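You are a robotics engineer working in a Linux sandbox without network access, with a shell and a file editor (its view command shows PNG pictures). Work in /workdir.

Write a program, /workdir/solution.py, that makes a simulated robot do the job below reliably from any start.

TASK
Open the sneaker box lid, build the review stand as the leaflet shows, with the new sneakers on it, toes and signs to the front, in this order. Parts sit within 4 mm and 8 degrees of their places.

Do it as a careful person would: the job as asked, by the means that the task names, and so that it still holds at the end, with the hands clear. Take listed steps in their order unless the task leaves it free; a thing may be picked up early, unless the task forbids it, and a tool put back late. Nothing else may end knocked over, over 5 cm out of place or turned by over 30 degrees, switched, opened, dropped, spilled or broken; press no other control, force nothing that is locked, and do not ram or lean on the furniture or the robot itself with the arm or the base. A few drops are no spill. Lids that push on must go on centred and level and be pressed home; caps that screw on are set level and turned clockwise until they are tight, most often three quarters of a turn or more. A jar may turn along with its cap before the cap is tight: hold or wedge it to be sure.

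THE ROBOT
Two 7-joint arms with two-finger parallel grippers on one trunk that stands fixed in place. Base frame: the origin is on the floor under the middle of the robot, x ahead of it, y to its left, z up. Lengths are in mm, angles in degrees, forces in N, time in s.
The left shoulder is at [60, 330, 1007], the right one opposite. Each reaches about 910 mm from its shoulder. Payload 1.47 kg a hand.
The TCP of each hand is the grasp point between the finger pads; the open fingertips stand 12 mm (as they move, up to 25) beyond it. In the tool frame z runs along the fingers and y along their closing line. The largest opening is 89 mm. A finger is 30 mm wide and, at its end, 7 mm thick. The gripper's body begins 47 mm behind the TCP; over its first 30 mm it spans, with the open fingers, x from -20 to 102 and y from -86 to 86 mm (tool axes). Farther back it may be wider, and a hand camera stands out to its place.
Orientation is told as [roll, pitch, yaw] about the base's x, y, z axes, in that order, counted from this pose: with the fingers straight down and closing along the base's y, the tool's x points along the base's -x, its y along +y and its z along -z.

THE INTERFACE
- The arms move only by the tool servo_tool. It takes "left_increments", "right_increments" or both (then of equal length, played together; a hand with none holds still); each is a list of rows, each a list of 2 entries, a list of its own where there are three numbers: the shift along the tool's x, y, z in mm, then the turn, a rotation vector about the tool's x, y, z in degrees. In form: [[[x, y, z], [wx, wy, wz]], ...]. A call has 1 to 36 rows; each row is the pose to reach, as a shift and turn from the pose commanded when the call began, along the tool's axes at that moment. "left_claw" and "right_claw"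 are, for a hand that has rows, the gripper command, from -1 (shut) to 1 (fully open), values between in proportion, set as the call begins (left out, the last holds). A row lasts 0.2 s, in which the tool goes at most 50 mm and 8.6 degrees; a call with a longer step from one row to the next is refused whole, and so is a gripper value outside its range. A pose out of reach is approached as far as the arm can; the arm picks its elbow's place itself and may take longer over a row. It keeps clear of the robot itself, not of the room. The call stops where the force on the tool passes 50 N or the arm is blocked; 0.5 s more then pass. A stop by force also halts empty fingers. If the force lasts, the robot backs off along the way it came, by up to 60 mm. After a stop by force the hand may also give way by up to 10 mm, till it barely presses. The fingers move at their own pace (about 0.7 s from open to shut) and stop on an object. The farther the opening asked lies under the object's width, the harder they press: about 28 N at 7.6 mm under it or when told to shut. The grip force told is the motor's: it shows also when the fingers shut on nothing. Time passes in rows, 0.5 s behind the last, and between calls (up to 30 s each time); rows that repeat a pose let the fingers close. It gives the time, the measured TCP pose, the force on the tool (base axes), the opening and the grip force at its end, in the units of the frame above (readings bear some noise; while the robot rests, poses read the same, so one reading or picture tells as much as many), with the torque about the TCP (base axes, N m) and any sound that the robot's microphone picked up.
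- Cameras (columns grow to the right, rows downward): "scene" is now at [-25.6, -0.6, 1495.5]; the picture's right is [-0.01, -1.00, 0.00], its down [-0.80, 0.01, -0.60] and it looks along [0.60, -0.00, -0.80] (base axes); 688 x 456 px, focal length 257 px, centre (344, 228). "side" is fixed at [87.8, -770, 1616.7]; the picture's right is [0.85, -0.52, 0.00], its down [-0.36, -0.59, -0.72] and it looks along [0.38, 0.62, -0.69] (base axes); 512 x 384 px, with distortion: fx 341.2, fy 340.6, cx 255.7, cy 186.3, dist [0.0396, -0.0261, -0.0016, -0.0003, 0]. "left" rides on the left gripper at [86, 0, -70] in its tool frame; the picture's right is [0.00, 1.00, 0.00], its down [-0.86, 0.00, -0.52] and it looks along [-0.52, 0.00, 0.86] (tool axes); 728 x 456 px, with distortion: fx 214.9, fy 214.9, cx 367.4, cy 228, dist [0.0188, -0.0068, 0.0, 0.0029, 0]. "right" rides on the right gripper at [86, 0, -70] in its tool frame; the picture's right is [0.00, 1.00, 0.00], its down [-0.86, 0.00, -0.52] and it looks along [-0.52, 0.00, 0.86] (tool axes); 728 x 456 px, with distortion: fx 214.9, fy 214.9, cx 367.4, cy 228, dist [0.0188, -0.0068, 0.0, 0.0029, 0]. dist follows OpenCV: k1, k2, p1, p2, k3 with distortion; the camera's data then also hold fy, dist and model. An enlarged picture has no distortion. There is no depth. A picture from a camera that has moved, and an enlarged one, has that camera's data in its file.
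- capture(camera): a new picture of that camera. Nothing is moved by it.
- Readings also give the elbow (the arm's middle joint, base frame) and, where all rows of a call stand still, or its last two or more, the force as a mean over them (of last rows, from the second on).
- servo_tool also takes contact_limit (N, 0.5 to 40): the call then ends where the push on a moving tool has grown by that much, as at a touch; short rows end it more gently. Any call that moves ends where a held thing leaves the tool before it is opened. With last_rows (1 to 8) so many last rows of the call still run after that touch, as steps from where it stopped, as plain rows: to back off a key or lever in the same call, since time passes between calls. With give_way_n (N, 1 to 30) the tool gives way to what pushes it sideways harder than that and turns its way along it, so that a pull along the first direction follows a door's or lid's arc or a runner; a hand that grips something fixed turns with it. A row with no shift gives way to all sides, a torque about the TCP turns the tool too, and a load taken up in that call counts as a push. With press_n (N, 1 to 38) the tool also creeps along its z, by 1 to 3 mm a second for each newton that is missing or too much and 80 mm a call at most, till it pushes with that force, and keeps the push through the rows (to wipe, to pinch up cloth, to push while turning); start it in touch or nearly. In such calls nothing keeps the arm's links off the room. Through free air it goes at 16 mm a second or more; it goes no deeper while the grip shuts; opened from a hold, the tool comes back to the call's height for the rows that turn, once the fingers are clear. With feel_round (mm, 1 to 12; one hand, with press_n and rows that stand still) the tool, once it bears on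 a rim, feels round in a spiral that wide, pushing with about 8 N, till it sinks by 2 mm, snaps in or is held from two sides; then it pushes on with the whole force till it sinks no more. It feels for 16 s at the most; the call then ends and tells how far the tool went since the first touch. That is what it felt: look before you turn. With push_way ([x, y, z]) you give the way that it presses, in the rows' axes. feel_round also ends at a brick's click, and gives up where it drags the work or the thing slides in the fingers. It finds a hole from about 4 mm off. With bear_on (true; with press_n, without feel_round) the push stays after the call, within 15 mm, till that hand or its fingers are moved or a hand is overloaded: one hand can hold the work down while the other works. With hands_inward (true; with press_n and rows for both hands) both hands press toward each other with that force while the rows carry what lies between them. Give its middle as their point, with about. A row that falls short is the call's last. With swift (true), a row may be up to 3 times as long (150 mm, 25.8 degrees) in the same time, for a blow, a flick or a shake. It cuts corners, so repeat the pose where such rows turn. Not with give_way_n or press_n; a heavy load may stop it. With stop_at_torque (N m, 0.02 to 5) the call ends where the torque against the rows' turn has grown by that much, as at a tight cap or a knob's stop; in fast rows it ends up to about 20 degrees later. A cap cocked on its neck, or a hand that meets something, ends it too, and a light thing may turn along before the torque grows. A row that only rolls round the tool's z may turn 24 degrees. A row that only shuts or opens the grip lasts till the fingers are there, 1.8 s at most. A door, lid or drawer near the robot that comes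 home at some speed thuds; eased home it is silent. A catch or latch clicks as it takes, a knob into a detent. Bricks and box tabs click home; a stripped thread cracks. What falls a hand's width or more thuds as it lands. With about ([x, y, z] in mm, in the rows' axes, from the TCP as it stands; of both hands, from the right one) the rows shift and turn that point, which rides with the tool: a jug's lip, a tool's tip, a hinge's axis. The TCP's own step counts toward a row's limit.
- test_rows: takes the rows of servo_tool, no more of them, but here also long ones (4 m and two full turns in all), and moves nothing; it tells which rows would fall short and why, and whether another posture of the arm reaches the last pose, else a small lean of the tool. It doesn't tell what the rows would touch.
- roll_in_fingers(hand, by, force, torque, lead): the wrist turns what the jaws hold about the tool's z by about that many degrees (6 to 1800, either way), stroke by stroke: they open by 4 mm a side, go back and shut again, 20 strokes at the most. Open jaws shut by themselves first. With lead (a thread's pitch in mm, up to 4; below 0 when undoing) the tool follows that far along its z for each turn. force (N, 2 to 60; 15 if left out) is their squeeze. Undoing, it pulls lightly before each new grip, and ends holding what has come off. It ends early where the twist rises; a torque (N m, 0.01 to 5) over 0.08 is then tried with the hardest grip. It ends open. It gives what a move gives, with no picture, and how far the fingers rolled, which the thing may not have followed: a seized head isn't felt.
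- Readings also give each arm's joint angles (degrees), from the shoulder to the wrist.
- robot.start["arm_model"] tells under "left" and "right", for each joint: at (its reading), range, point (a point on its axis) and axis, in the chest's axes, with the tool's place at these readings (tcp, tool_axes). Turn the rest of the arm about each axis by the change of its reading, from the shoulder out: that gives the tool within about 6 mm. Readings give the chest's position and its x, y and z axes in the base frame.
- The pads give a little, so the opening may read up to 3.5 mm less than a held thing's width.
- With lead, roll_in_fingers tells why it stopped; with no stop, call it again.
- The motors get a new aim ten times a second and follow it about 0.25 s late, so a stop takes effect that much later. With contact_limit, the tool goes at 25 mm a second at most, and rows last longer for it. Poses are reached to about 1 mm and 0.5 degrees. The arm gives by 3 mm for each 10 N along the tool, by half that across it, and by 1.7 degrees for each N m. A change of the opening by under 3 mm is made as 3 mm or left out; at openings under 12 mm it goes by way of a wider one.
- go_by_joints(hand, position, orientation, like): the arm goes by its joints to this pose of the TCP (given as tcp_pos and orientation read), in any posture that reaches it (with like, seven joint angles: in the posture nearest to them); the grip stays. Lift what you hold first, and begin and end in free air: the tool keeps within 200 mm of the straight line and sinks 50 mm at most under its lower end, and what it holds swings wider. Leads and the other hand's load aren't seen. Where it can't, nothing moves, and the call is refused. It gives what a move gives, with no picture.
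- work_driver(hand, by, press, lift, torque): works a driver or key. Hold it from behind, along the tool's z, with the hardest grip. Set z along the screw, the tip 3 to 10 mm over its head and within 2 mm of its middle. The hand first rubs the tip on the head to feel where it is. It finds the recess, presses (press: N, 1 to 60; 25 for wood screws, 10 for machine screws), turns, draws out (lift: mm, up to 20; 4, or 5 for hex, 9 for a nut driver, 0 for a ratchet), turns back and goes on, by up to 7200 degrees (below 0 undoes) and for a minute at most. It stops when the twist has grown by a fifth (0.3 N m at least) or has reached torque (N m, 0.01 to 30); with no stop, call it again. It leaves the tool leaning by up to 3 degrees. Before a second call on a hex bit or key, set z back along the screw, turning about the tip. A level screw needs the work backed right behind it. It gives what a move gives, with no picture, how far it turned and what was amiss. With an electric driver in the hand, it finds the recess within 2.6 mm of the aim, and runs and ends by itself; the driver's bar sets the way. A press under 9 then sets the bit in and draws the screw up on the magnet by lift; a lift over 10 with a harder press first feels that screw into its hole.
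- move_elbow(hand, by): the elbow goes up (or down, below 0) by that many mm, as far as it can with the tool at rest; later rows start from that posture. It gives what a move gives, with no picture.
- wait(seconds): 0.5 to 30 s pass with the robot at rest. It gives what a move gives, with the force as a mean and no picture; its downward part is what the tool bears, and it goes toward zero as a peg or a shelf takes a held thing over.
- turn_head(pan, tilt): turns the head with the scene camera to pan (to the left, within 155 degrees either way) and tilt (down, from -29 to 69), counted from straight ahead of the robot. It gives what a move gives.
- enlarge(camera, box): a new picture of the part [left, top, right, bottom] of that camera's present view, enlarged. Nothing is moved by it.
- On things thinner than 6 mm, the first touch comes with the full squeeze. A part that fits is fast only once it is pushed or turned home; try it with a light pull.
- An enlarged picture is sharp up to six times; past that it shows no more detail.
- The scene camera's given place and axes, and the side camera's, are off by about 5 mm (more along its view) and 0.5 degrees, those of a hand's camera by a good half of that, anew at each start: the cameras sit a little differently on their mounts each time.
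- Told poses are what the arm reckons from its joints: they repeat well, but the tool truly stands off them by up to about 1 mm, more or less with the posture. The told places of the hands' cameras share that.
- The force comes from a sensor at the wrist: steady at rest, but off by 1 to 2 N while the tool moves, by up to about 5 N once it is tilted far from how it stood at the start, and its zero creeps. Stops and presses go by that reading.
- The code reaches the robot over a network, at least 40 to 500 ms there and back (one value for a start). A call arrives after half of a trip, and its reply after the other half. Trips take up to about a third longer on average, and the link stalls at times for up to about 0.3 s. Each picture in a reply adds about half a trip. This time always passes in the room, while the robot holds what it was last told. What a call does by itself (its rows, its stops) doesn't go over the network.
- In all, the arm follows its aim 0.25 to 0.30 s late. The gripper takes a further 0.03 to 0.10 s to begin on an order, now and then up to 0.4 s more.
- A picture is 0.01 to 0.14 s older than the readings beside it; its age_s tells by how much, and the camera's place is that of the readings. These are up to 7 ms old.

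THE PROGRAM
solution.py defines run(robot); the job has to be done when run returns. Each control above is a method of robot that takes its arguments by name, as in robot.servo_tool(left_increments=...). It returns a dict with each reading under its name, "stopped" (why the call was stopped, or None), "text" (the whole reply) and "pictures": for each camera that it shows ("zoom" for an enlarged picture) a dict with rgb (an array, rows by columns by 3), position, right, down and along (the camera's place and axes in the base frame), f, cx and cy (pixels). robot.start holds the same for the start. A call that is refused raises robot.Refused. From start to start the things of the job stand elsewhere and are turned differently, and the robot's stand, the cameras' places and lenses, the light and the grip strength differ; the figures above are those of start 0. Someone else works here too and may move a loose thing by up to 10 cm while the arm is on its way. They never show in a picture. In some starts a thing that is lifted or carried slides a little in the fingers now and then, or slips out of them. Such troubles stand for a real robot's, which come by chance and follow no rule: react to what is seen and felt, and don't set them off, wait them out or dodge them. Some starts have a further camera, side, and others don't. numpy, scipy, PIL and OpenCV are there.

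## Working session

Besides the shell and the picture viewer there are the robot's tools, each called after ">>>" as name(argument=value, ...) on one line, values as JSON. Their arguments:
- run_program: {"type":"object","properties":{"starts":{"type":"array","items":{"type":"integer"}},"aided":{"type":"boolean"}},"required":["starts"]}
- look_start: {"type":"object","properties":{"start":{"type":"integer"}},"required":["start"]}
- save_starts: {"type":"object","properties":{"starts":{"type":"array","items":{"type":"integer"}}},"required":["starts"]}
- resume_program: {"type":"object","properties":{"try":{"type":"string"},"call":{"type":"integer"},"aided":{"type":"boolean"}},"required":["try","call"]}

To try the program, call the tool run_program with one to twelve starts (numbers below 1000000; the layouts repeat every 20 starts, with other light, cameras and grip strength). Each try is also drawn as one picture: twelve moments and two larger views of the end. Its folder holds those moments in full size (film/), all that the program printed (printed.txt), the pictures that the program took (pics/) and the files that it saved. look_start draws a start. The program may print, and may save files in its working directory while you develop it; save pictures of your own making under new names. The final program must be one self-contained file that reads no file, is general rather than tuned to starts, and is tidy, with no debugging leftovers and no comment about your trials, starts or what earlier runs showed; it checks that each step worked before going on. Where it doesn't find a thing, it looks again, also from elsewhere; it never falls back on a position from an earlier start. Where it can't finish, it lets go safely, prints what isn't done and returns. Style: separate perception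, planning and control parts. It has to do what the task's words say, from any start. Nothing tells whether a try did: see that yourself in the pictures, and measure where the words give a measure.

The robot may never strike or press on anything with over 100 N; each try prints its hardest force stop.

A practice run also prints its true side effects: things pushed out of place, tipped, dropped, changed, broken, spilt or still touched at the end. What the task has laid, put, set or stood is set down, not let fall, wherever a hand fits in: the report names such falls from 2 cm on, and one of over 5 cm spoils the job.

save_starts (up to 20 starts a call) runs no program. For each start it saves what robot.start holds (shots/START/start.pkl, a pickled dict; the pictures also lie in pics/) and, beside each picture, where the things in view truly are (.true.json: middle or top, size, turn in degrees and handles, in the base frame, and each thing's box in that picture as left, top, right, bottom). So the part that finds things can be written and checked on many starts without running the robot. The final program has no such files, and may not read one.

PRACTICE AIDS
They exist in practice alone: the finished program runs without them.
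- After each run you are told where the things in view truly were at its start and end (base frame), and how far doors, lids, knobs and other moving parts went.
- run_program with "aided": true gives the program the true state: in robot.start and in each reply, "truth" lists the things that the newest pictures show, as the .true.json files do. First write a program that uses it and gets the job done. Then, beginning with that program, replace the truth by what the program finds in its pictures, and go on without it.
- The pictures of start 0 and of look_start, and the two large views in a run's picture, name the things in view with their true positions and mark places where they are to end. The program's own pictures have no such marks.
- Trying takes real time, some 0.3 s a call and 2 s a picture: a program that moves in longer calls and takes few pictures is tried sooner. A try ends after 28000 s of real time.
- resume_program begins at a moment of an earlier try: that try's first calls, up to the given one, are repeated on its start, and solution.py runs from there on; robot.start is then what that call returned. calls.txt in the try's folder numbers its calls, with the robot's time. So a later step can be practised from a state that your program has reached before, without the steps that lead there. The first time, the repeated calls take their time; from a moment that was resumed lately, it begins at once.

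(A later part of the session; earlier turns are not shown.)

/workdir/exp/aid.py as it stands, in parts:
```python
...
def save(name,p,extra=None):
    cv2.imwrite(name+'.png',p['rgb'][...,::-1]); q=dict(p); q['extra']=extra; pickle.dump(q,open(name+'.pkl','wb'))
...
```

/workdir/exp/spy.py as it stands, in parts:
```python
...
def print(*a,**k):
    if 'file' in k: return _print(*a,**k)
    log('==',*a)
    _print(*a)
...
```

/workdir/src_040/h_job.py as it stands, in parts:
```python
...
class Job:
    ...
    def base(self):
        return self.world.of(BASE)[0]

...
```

>>> run_program(starts=[210,214,217,218,219,201,203,205,206,212])

```text
start 210: the program ran to its end; ended at 781 s after 408 calls; force stops 0; side effects: none; picture: runs/040_start210/film.png
truly, at the start (base frame, mm): sneaker box lid middle [645.0, 321.0, 831.0], turned to -0.0 degrees (shut 0.0, open 165.0); stand base middle [608.0, 4.0, 728.0], turned 93.0 degrees; short stand post middle [833.0, -188.0, 735.0], turned 52.0 degrees; short stand post middle [760.0, -433.0, 741.0], turned 52.0 degrees; heel rest middle [630.0, -185.0, 735.0], turned -90.0 degrees; toe rest middle [552.0, -220.0, 732.0], turned -107.0 degrees; long stand post middle [763.0, -240.0, 761.0], turned -90.0 degrees; long stand post middle [763.0, -290.0, 761.0], turned -90.0 degrees; heel rest middle [630.0, -315.0, 735.0], turned -90.0 degrees; toe rest middle [532.0, -396.0, 732.0], turned -138.0 degrees; sign mast middle [763.0, -390.0, 811.0], turned -90.0 degrees; title sign middle [701.0, -225.0, 749.0], turned -90.0 degrees; score plate middle [697.0, -385.0, 738.0], turned -90.0 degrees
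truly, at the end (base frame, mm): sneaker box lid middle [647.0, 562.0, 872.0], turned to 165.0 degrees (shut 0.0, open 165.0); stand base middle [596.0, 42.0, 728.0], turned -92.0 degrees; short stand post middle [564.0, 105.0, 747.0], turned 89.0 degrees; short stand post middle [696.0, 101.0, 747.0], turned -2.0 degrees; heel rest middle [700.0, 101.0, 776.0], turned -92.0 degrees; toe rest middle [560.0, -18.0, 813.0], turned 88.0 degrees; right trail sneaker middle [596.0, 105.0, 826.0], turned 179.0 degrees; long stand post middle [560.0, -19.0, 767.0], turned -2.0 degrees; long stand post middle [692.0, -23.0, 767.0], turned -92.0 degrees; heel rest middle [696.0, -23.0, 816.0], turned -92.0 degrees; toe rest middle [564.0, 105.0, 773.0], turned 89.0 degrees; left trail sneaker middle [592.0, -20.0, 866.0], turned 177.0 degrees; sign mast middle [704.0, 39.0, 817.0], turned -91.0 degrees; title sign middle [704.0, 39.0, 930.0], turned -91.0 degrees; score plate middle [488.0, 45.0, 744.0], turned -91.0 degrees; sneaker box middle [645.0, 337.0, 775.0], turned -91.0 degrees
truly, parts that move: sneaker box lid turns from 0 (shut) to 165 (open) degrees: -0 at the start, -0 to 165 on the way, 165 at the end; left long carton flap turns from 0 (shut) to 160 (open) degrees: 0 at the start, 0 to 0 on the way, 0 at the end
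done: the box is open and the stand is built

start 214: the program ran to its end; ended at 1350 s after 652 calls; force stops 0; side effects: none; picture: runs/040_start214/film.png
truly, at the start (base frame, mm): sneaker box lid middle [645.0, 171.0, 831.0], turned to -0.0 degrees (shut 0.0, open 165.0); stand base middle [645.0, -110.0, 728.0], turned -90.0 degrees; short stand post middle [828.0, -385.0, 735.0], turned 100.0 degrees; short stand post middle [827.0, -515.0, 718.0], turned 15.0 degrees; heel rest middle [616.0, -309.0, 735.0], turned -95.0 degrees; toe rest middle [540.0, -340.0, 732.0], turned -90.0 degrees; long stand post middle [763.0, -390.0, 761.0], turned -90.0 degrees; long stand post middle [763.0, -440.0, 761.0], turned -90.0 degrees; heel rest middle [824.0, -569.0, 729.0], turned -84.0 degrees; toe rest middle [626.0, -574.0, 732.0], turned 8.0 degrees; sign mast middle [763.0, -540.0, 811.0], turned -90.0 degrees; title sign middle [701.0, -375.0, 749.0], turned -90.0 degrees; score plate middle [697.0, -535.0, 738.0], turned -90.0 degrees
truly, at the end (base frame, mm): sneaker box lid middle [648.0, 410.0, 872.0], turned to 165.0 degrees (shut 0.0, open 165.0); stand base middle [601.0, -114.0, 728.0], turned -92.0 degrees; short stand post middle [701.0, -55.0, 747.0], turned 88.0 degrees; short stand post middle [569.0, -51.0, 747.0], turned -2.0 degrees; heel rest middle [700.0, -180.0, 816.0], turned -92.0 degrees; toe rest middle [569.0, -51.0, 773.0], turned -92.0 degrees; right trail sneaker middle [603.0, -52.0, 826.0], turned 178.0 degrees; long stand post middle [565.0, -175.0, 767.0], turned 177.0 degrees; long stand post middle [697.0, -180.0, 767.0], turned -92.0 degrees; heel rest middle [705.0, -56.0, 776.0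], turned -92.0 degrees; toe rest middle [565.0, -175.0, 813.0], turned -93.0 degrees; left trail sneaker middle [597.0, -175.0, 866.0], turned 180.0 degrees; sign mast middle [709.0, -118.0, 817.0], turned -92.0 degrees; title sign middle [708.0, -118.0, 930.0], turned -92.0 degrees; score plate middle [493.0, -110.0, 744.0], turned -92.0 degrees
truly, parts that move: sneaker box lid turns from 0 (shut) to 165 (open) degrees: -0 at the start, -0 to 165 on the way, 165 at the end; front short carton flap turns from 0 (shut) to 160 (open) degrees: -0 at the start, -0 to -0 on the way, -0 at the end; right long carton flap turns from 0 (shut) to 160 (open) degrees: 0 at the start, 0 to 0 on the way, 0 at the end
trying to place the front short post: the mast is not seen where it was
trying to place the front short post: the long post slipped out
trying to place the front short post: no grasp fits
trying to place the rear long post: the right hand did not arrive: out of reach
trying to place the title sign: the title sign is not seen where it was
done: the box is open and the stand is built

start 217: the program ran to its end; ended at 646 s after 376 calls; force stops 0; side effects: none; picture: runs/040_start217/film.png
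truly, at the start (base frame, mm): sneaker box lid middle [545.0, 221.0, 831.0], turned to -0.0 degrees (shut 0.0, open 165.0); stand base middle [521.0, -55.0, 728.0], turned -86.0 degrees; short stand post middle [613.0, -227.0, 741.0], turned -132.0 degrees; short stand post middle [685.0, -530.0, 741.0], turned 99.0 degrees; heel rest middle [521.0, -342.0, 735.0], turned -25.0 degrees; toe rest middle [440.0, -290.0, 732.0], turned -90.0 degrees; long stand post middle [663.0, -340.0, 761.0], turned -90.0 degrees; long stand post middle [663.0, -390.0, 761.0], turned -90.0 degrees; heel rest middle [528.0, -538.0, 735.0], turned -11.0 degrees; toe rest middle [511.0, -448.0, 732.0], turned 157.0 degrees; sign mast middle [663.0, -490.0, 811.0], turned -90.0 degrees; title sign middle [601.0, -325.0, 749.0], turned -90.0 degrees; score plate middle [597.0, -485.0, 738.0], turned -90.0 degrees
truly, at the end (base frame, mm): sneaker box lid middle [547.0, 463.0, 872.0], turned to 165.0 degrees (shut 0.0, open 165.0); stand base middle [521.0, -55.0, 728.0], turned -86.0 degrees; short stand post middle [615.0, 13.0, 747.0], turned -176.0 degrees; short stand post middle [483.0, 5.0, 747.0], turned -177.0 degrees; heel rest middle [627.0, -110.0, 816.0], turned -86.0 degrees; toe rest middle [492.0, -119.0, 813.0], turned -87.0 degrees; right trail sneaker middle [517.0, 7.0, 826.0], turned -176.0 degrees; long stand post middle [623.0, -111.0, 767.0], turned -86.0 degrees; long stand post middle [491.0, -119.0, 767.0], turned -86.0 degrees; heel rest middle [619.0, 13.0, 776.0], turned -86.0 degrees; toe rest middle [484.0, 5.0, 773.0], turned 93.0 degrees; left trail sneaker middle [522.0, -118.0, 866.0], turned -176.0 degrees; sign mast middle [629.0, -48.0,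 817.0], turned -86.0 degrees; title sign middle [629.0, -48.0, 930.0], turned -86.0 degrees; score plate middle [414.0, -62.0, 744.0], turned -86.0 degrees; sneaker box middle [545.0, 238.0, 775.0], turned -91.0 degrees
truly, parts that move: sneaker box lid turns from 0 (shut) to 165 (open) degrees: -0 at the start, -0 to 165 on the way, 165 at the end
done: the box is open and the stand is built

start 218: the program ran to its end; ended at 926 s after 478 calls; force stops 0; side effects: none; picture: runs/040_start218/film.png
truly, at the start (base frame, mm): sneaker box lid middle [575.0, 325.0, 831.0], turned to -0.0 degrees (shut 0.0, open 165.0); stand base middle [574.0, 44.0, 728.0], turned -90.0 degrees; short stand post middle [781.0, -233.0, 735.0], turned -7.0 degrees; short stand post middle [752.0, -253.0, 718.0], turned 91.0 degrees; heel rest middle [560.0, -181.0, 735.0], turned -90.0 degrees; toe rest middle [450.0, -183.0, 732.0], turned -26.0 degrees; long stand post middle [692.0, -236.0, 761.0], turned -90.0 degrees; long stand post middle [692.0, -286.0, 761.0], turned -90.0 degrees; heel rest middle [560.0, -311.0, 735.0], turned -90.0 degrees; toe rest middle [478.0, -357.0, 732.0], turned 65.0 degrees; sign mast middle [692.0, -386.0, 811.0], turned -90.0 degrees; title sign middle [630.0, -221.0, 749.0], turned -90.0 degrees; score plate middle [626.0, -381.0, 738.0], turned -90.0 degrees
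truly, at the end (base frame, mm): sneaker box lid middle [607.0, 563.0, 872.0], turned to 165.0 degrees (shut 0.0, open 165.0); stand base middle [575.0, 44.0, 728.0], turned -90.0 degrees; short stand post middle [673.0, 106.0, 747.0], turned 0.0 degrees; short stand post middle [541.0, 106.0, 747.0], turned -90.0 degrees; heel rest middle [676.0, 106.0, 776.0], turned -90.0 degrees; toe rest middle [540.0, -18.0, 813.0], turned -90.0 degrees; right trail sneaker middle [574.0, 106.0, 826.0], turned 180.0 degrees; long stand post middle [541.0, -18.0, 767.0], turned -90.0 degrees; long stand post middle [673.0, -18.0, 767.0], turned 90.0 degrees; heel rest middle [676.0, -18.0, 816.0], turned -90.0 degrees; toe rest middle [541.0, 106.0, 773.0], turned 90.0 degrees; left trail sneaker middle [575.0, -19.0, 866.0], turned -179.0 degrees; sign mast middle [683.0, 44.0, 817.0], turned 0.0 degrees; title sign middle [682.0, 44.0, 930.0], turned -90.0 degrees; score plate middle [467.0, 44.0, 744.0], turned -90.0 degrees; sneaker box middle [594.0, 338.0, 775.0], turned -93.0 degrees
truly, parts that move: sneaker box lid turns from 0 (shut) to 165 (open) degrees: -0 at the start, -0 to 165 on the way, 165 at the end; left long carton flap turns from 0 (shut) to 160 (open) degrees: 0 at the start, 0 to 0 on the way, 0 at the end
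trying to place the front short post: the short post slipped out
trying to place the right sneaker: the right sneaker slipped out
done: the box is open and the stand is built

start 219: the program ran to its end; ended at 682 s after 388 calls; force stops 0; side effects: none; picture: runs/040_start219/film.png
truly, at the start (base frame, mm): sneaker box lid middle [645.0, 321.0, 831.0], turned to -0.0 degrees (shut 0.0, open 165.0); stand base middle [645.0, 40.0, 728.0], turned -90.0 degrees; short stand post middle [834.0, -237.0, 735.0], turned 104.0 degrees; short stand post middle [531.0, -309.0, 741.0], turned -43.0 degrees; heel rest middle [636.0, -144.0, 735.0], turned 96.0 degrees; toe rest middle [540.0, -190.0, 732.0], turned -90.0 degrees; long stand post middle [763.0, -240.0, 761.0], turned -90.0 degrees; long stand post middle [763.0, -290.0, 761.0], turned -90.0 degrees; heel rest middle [719.0, -543.0, 729.0], turned -173.0 degrees; toe rest middle [555.0, -436.0, 732.0], turned -41.0 degrees; sign mast middle [763.0, -390.0, 811.0], turned -90.0 degrees; title sign middle [701.0, -225.0, 749.0], turned -90.0 degrees; score plate middle [697.0, -385.0, 738.0], turned -90.0 degrees
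truly, at the end (base frame, mm): sneaker box lid middle [647.0, 562.0, 872.0], turned to 165.0 degrees (shut 0.0, open 165.0); stand base middle [603.0, 41.0, 728.0], turned -90.0 degrees; short stand post middle [569.0, 103.0, 747.0], turned -179.0 degrees; short stand post middle [701.0, 103.0, 747.0], turned -180.0 degrees; heel rest middle [705.0, -21.0, 816.0], turned -90.0 degrees; toe rest middle [570.0, -21.0, 813.0], turned -90.0 degrees; right trail sneaker middle [603.0, 102.0, 826.0], turned -180.0 degrees; long stand post middle [570.0, -22.0, 767.0], turned -90.0 degrees; long stand post middle [702.0, -21.0, 767.0], turned -90.0 degrees; heel rest middle [705.0, 103.0, 776.0], turned -90.0 degrees; toe rest middle [569.0, 102.0, 773.0], turned -89.0 degrees; left trail sneaker middle [602.0, -22.0, 866.0], turned -180.0 degrees; sign mast middle [711.0, 41.0, 817.0], turned -90.0 degrees; title sign middle [711.0, 41.0, 930.0], turned -89.0 degrees; score plate middle [496.0, 40.0, 744.0], turned -90.0 degrees; sneaker box middle [645.0, 337.0, 775.0], turned -91.0 degrees
truly, parts that move: sneaker box lid turns from 0 (shut) to 165 (open) degrees: -0 at the start, -0 to 165 on the way, 165 at the end; left long carton flap turns from 0 (shut) to 160 (open) degrees: 0 at the start, 0 to 0 on the way, 0 at the end
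done: the box is open and the stand is built

start 201: the program ran to its end; ended at 790 s after 473 calls; force stops 0; side effects: none; picture: runs/040_start201/film.png
truly, at the start (base frame, mm): sneaker box lid middle [645.0, 371.0, 831.0], turned to -0.0 degrees (shut 0.0, open 165.0); stand base middle [645.0, 90.0, 728.0], turned -90.0 degrees; short stand post middle [889.0, -129.0, 735.0], turned -81.0 degrees; short stand post middle [520.0, -319.0, 741.0], turned -66.0 degrees; heel rest middle [631.0, -135.0, 735.0], turned -90.0 degrees; toe rest middle [540.0, -140.0, 732.0], turned -90.0 degrees; long stand post middle [763.0, -190.0, 761.0], turned -90.0 degrees; long stand post middle [763.0, -240.0, 761.0], turned -90.0 degrees; heel rest middle [842.0, -326.0, 729.0], turned 104.0 degrees; toe rest middle [604.0, -435.0, 726.0], turned -180.0 degrees; sign mast middle [763.0, -340.0, 811.0], turned -90.0 degrees; title sign middle [701.0, -175.0, 749.0], turned -90.0 degrees; score plate middle [697.0, -335.0, 738.0], turned -90.0 degrees
truly, at the end (base frame, mm): sneaker box lid middle [646.0, 611.0, 872.0], turned to 165.0 degrees (shut 0.0, open 165.0); stand base middle [602.0, 90.0, 728.0], turned -90.0 degrees; short stand post middle [569.0, 152.0, 747.0], turned 0.0 degrees; short stand post middle [701.0, 151.0, 747.0], turned -91.0 degrees; heel rest middle [704.0, 151.0, 776.0], turned -91.0 degrees; toe rest middle [569.0, 152.0, 773.0], turned -90.0 degrees; right trail sneaker middle [602.0, 152.0, 826.0], turned 180.0 degrees; long stand post middle [699.0, 27.0, 767.0], turned -90.0 degrees; long stand post middle [567.0, 28.0, 767.0], turned -91.0 degrees; heel rest middle [703.0, 27.0, 816.0], turned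 -90.0 degrees; toe rest middle [567.0, 28.0, 813.0], turned 89.0 degrees; left trail sneaker middle [599.0, 29.0, 866.0], turned 179.0 degrees; sign mast middle [710.0, 89.0, 817.0], turned -90.0 degrees; title sign middle [710.0, 89.0, 930.0], turned -90.0 degrees; score plate middle [494.0, 91.0, 744.0], turned -90.0 degrees; sneaker box middle [645.0, 387.0, 775.0], turned -90.0 degrees
truly, parts that move: sneaker box lid turns from 0 (shut) to 165 (open) degrees: -0 at the start, -0 to 165 on the way, 165 at the end; left long carton flap turns from 0 (shut) to 160 (open) degrees: 0 at the start, 0 to 0 on the way, 0 at the end; right long carton flap turns from 0 (shut) to 160 (open) degrees: 0 at the start, 0 to 0 on the way, 0 at the end
trying to place the left sneaker: it is not seen to sit right
done: the box is open and the stand is built

start 203: the program ran to its end; ended at 859 s after 445 calls; force stops 0; side effects: none; picture: runs/040_start203/film.png
truly, at the start (base frame, mm): sneaker box lid middle [645.0, 271.0, 831.0], turned to -0.0 degrees (shut 0.0, open 165.0); stand base middle [645.0, -10.0, 728.0], turned -90.0 degrees; short stand post middle [685.0, -187.0, 741.0], turned 106.0 degrees; short stand post middle [834.0, -309.0, 735.0], turned -55.0 degrees; heel rest middle [630.0, -235.0, 735.0], turned -90.0 degrees; toe rest middle [501.0, -235.0, 732.0], turned 83.0 degrees; long stand post middle [763.0, -290.0, 761.0], turned -90.0 degrees; long stand post middle [763.0, -340.0, 761.0], turned -90.0 degrees; heel rest middle [650.0, -475.0, 735.0], turned 86.0 degrees; toe rest middle [524.0, -408.0, 732.0], turned -80.0 degrees; sign mast middle [763.0, -440.0, 811.0], turned -90.0 degrees; title sign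 middle [701.0, -275.0, 749.0], turned -90.0 degrees; score plate middle [697.0, -435.0, 738.0], turned -90.0 degrees
truly, at the end (base frame, mm): sneaker box lid middle [646.0, 511.0, 872.0], turned to 165.0 degrees (shut 0.0, open 165.0); stand base middle [604.0, -12.0, 728.0], turned -90.0 degrees; short stand post middle [702.0, 51.0, 747.0], turned -180.0 degrees; short stand post middle [570.0, 50.0, 747.0], turned 1.0 degrees; heel rest middle [706.0, 51.0, 776.0], turned -89.0 degrees; toe rest middle [571.0, -74.0, 813.0], turned -90.0 degrees; right trail sneaker middle [603.0, 49.0, 826.0], turned -179.0 degrees; long stand post middle [703.0, -73.0, 767.0], turned 0.0 degrees; long stand post middle [571.0, -74.0, 767.0], turned 0.0 degrees; heel rest middle [706.0, -73.0, 816.0], turned -90.0 degrees; toe rest middle [570.0, 50.0, 773.0], turned -89.0 degrees; left trail sneaker middle [602.0, -73.0, 866.0], turned 180.0 degrees; sign mast middle [712.0, -11.0, 817.0], turned -89.0 degrees; title sign middle [712.0, -11.0, 930.0], turned -89.0 degrees; score plate middle [496.0, -13.0, 744.0], turned -90.0 degrees
truly, parts that move: sneaker box lid turns from 0 (shut) to 165 (open) degrees: -0 at the start, -0 to 165 on the way, 165 at the end
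trying to place the front short post: it does not come to stand
trying to place the left heel rest: the heel rest is not seen where it was
done: the box is open and the stand is built

start 205: the program ran to its end; ended at 713 s after 395 calls; force stops 0; side effects: none; picture: runs/040_start205/film.png
truly, at the start (base frame, mm): sneaker box lid middle [595.0, 171.0, 831.0], turned to -0.0 degrees (shut 0.0, open 165.0); stand base middle [557.0, -93.0, 728.0], turned -167.0 degrees; short stand post middle [818.0, -336.0, 735.0], turned -86.0 degrees; short stand post middle [793.0, -516.0, 735.0], turned -40.0 degrees; heel rest middle [580.0, -335.0, 735.0], turned -90.0 degrees; toe rest middle [490.0, -340.0, 732.0], turned -90.0 degrees; long stand post middle [713.0, -390.0, 761.0], turned -90.0 degrees; long stand post middle [713.0, -440.0, 761.0], turned -90.0 degrees; heel rest middle [580.0, -562.0, 735.0], turned -73.0 degrees; toe rest middle [454.0, -470.0, 732.0], turned 59.0 degrees; sign mast middle [713.0, -540.0, 811.0], turned -90.0 degrees; title sign middle [651.0, -375.0, 749.0], turned -90.0 degrees; score plate middle [647.0, -535.0, 738.0], turned -90.0 degrees
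truly, at the end (base frame, mm): sneaker box lid middle [595.0, 410.0, 872.0], turned to 165.0 degrees (shut 0.0, open 165.0); stand base middle [556.0, -107.0, 728.0], turned -92.0 degrees; short stand post middle [656.0, -48.0, 747.0], turned -2.0 degrees; short stand post middle [524.0, -44.0, 747.0], turned 88.0 degrees; heel rest middle [660.0, -48.0, 776.0], turned -92.0 degrees; toe rest middle [524.0, -44.0, 773.0], turned -91.0 degrees; right trail sneaker middle [557.0, -46.0, 826.0], turned 179.0 degrees; long stand post middle [652.0, -172.0, 767.0], turned -92.0 degrees; long stand post middle [520.0, -168.0, 767.0], turned -92.0 degrees; heel rest middle [656.0, -172.0, 816.0], turned -92.0 degrees; toe rest middle [520.0, -168.0, 813.0], turned -91.0 degrees; left trail sneaker middle [552.0, -171.0, 866.0], turned -180.0 degrees; sign mast middle [664.0, -110.0, 817.0], turned -1.0 degrees; title sign middle [664.0, -110.0, 930.0], turned -91.0 degrees; score plate middle [448.0, -104.0, 744.0], turned -91.0 degrees
truly, parts that move: sneaker box lid turns from 0 (shut) to 165 (open) degrees: -0 at the start, -0 to 165 on the way, 165 at the end; right long carton flap turns from 0 (shut) to 160 (open) degrees: 0 at the start, 0 to 0 on the way, 0 at the end
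done: the box is open and the stand is built

start 206: the program ran to its end; ended at 763 s after 430 calls; force stops 0; side effects: none; picture: runs/040_start206/film.png
truly, at the start (base frame, mm): sneaker box lid middle [545.0, 371.0, 831.0], turned to -0.0 degrees (shut 0.0, open 165.0); stand base middle [545.0, 90.0, 728.0], turned -90.0 degrees; short stand post middle [777.0, -121.0, 735.0], turned -164.0 degrees; short stand post middle [748.0, -445.0, 735.0], turned -130.0 degrees; heel rest middle [530.0, -135.0, 735.0], turned -90.0 degrees; toe rest middle [464.0, -103.0, 732.0], turned -92.0 degrees; long stand post middle [663.0, -190.0, 761.0], turned -90.0 degrees; long stand post middle [663.0, -240.0, 761.0], turned -90.0 degrees; heel rest middle [542.0, -297.0, 735.0], turned -77.0 degrees; toe rest middle [432.0, -383.0, 732.0], turned 126.0 degrees; sign mast middle [663.0, -340.0, 811.0], turned -90.0 degrees; title sign middle [604.0, -161.0, 749.0], turned 92.0 degrees; score plate middle [597.0, -335.0, 738.0], turned -90.0 degrees
truly, at the end (base frame, mm): sneaker box lid middle [546.0, 611.0, 872.0], turned to 165.0 degrees (shut 0.0, open 165.0); stand base middle [545.0, 90.0, 728.0], turned -90.0 degrees; short stand post middle [511.0, 152.0, 747.0], turned 180.0 degrees; short stand post middle [643.0, 152.0, 747.0], turned -180.0 degrees; heel rest middle [647.0, 152.0, 776.0], turned -90.0 degrees; toe rest middle [511.0, 152.0, 773.0], turned -90.0 degrees; right trail sneaker middle [544.0, 151.0, 826.0], turned -180.0 degrees; long stand post middle [643.0, 28.0, 767.0], turned -90.0 degrees; long stand post middle [511.0, 28.0, 767.0], turned -90.0 degrees; heel rest middle [647.0, 28.0, 816.0],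 turned -90.0 degrees; toe rest middle [511.0, 28.0, 813.0], turned 90.0 degrees; left trail sneaker middle [545.0, 27.0, 866.0], turned -179.0 degrees; sign mast middle [653.0, 90.0, 817.0], turned 90.0 degrees; title sign middle [653.0, 90.0, 930.0], turned -90.0 degrees; score plate middle [437.0, 90.0, 744.0], turned -90.0 degrees; sneaker box middle [545.0, 386.0, 775.0], turned -90.0 degrees
truly, parts that move: sneaker box lid turns from 0 (shut) to 165 (open) degrees: -0 at the start, -0 to 165 on the way, 165 at the end; right long carton flap turns from 0 (shut) to 160 (open) degrees: 0 at the start, 0 to 0 on the way, 0 at the end
trying to place the right toe rest: it is not seen to sit right
done: the box is open and the stand is built

start 212: the program ran to its end; ended at 758 s after 386 calls; force stops 0; side effects: none; picture: runs/040_start212/film.png
truly, at the start (base frame, mm): sneaker box lid middle [645.0, 221.0, 831.0], turned to -0.0 degrees (shut 0.0, open 165.0); stand base middle [645.0, -60.0, 728.0], turned -90.0 degrees; short stand post middle [736.0, -236.0, 741.0], turned 78.0 degrees; short stand post middle [686.0, -425.0, 741.0], turned 170.0 degrees; heel rest middle [595.0, -273.0, 735.0], turned -88.0 degrees; toe rest middle [518.0, -258.0, 732.0], turned 85.0 degrees; long stand post middle [763.0, -340.0, 761.0], turned -90.0 degrees; long stand post middle [763.0, -390.0, 761.0], turned -90.0 degrees; heel rest middle [629.0, -532.0, 735.0], turned 71.0 degrees; toe rest middle [519.0, -517.0, 732.0], turned -122.0 degrees; sign mast middle [763.0, -490.0, 811.0], turned -90.0 degrees; title sign middle [701.0, -325.0, 749.0], turned -90.0 degrees; score plate middle [697.0, -485.0, 738.0], turned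 -90.0 degrees
truly, at the end (base frame, mm): sneaker box lid middle [646.0, 461.0, 872.0], turned to 165.0 degrees (shut 0.0, open 165.0); stand base middle [605.0, -62.0, 728.0], turned -91.0 degrees; short stand post middle [572.0, 1.0, 747.0], turned 89.0 degrees; short stand post middle [704.0, -1.0, 747.0], turned 89.0 degrees; heel rest middle [707.0, -1.0, 776.0], turned -91.0 degrees; toe rest middle [572.0, 1.0, 773.0], turned -91.0 degrees; right trail sneaker middle [606.0, -1.0, 826.0], turned 179.0 degrees; long stand post middle [702.0, -125.0, 767.0], turned -1.0 degrees; long stand post middle [570.0, -123.0, 767.0], turned -1.0 degrees; heel rest middle [705.0, -125.0, 816.0], turned -91.0 degrees; toe rest middle [570.0, -123.0, 813.0], turned 89.0 degrees; left trail sneaker middle [603.0, -124.0, 866.0], turned 179.0 degrees; sign mast middle [713.0, -63.0, 817.0], turned -91.0 degrees; title sign middle [713.0, -63.0, 930.0], turned -90.0 degrees; score plate middle [497.0, -60.0, 744.0], turned -91.0 degrees
truly, parts that move: sneaker box lid turns from 0 (shut) to 165 (open) degrees: -0 at the start, -0 to 165 on the way, 165 at the end
done: the box is open and the stand is built
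```

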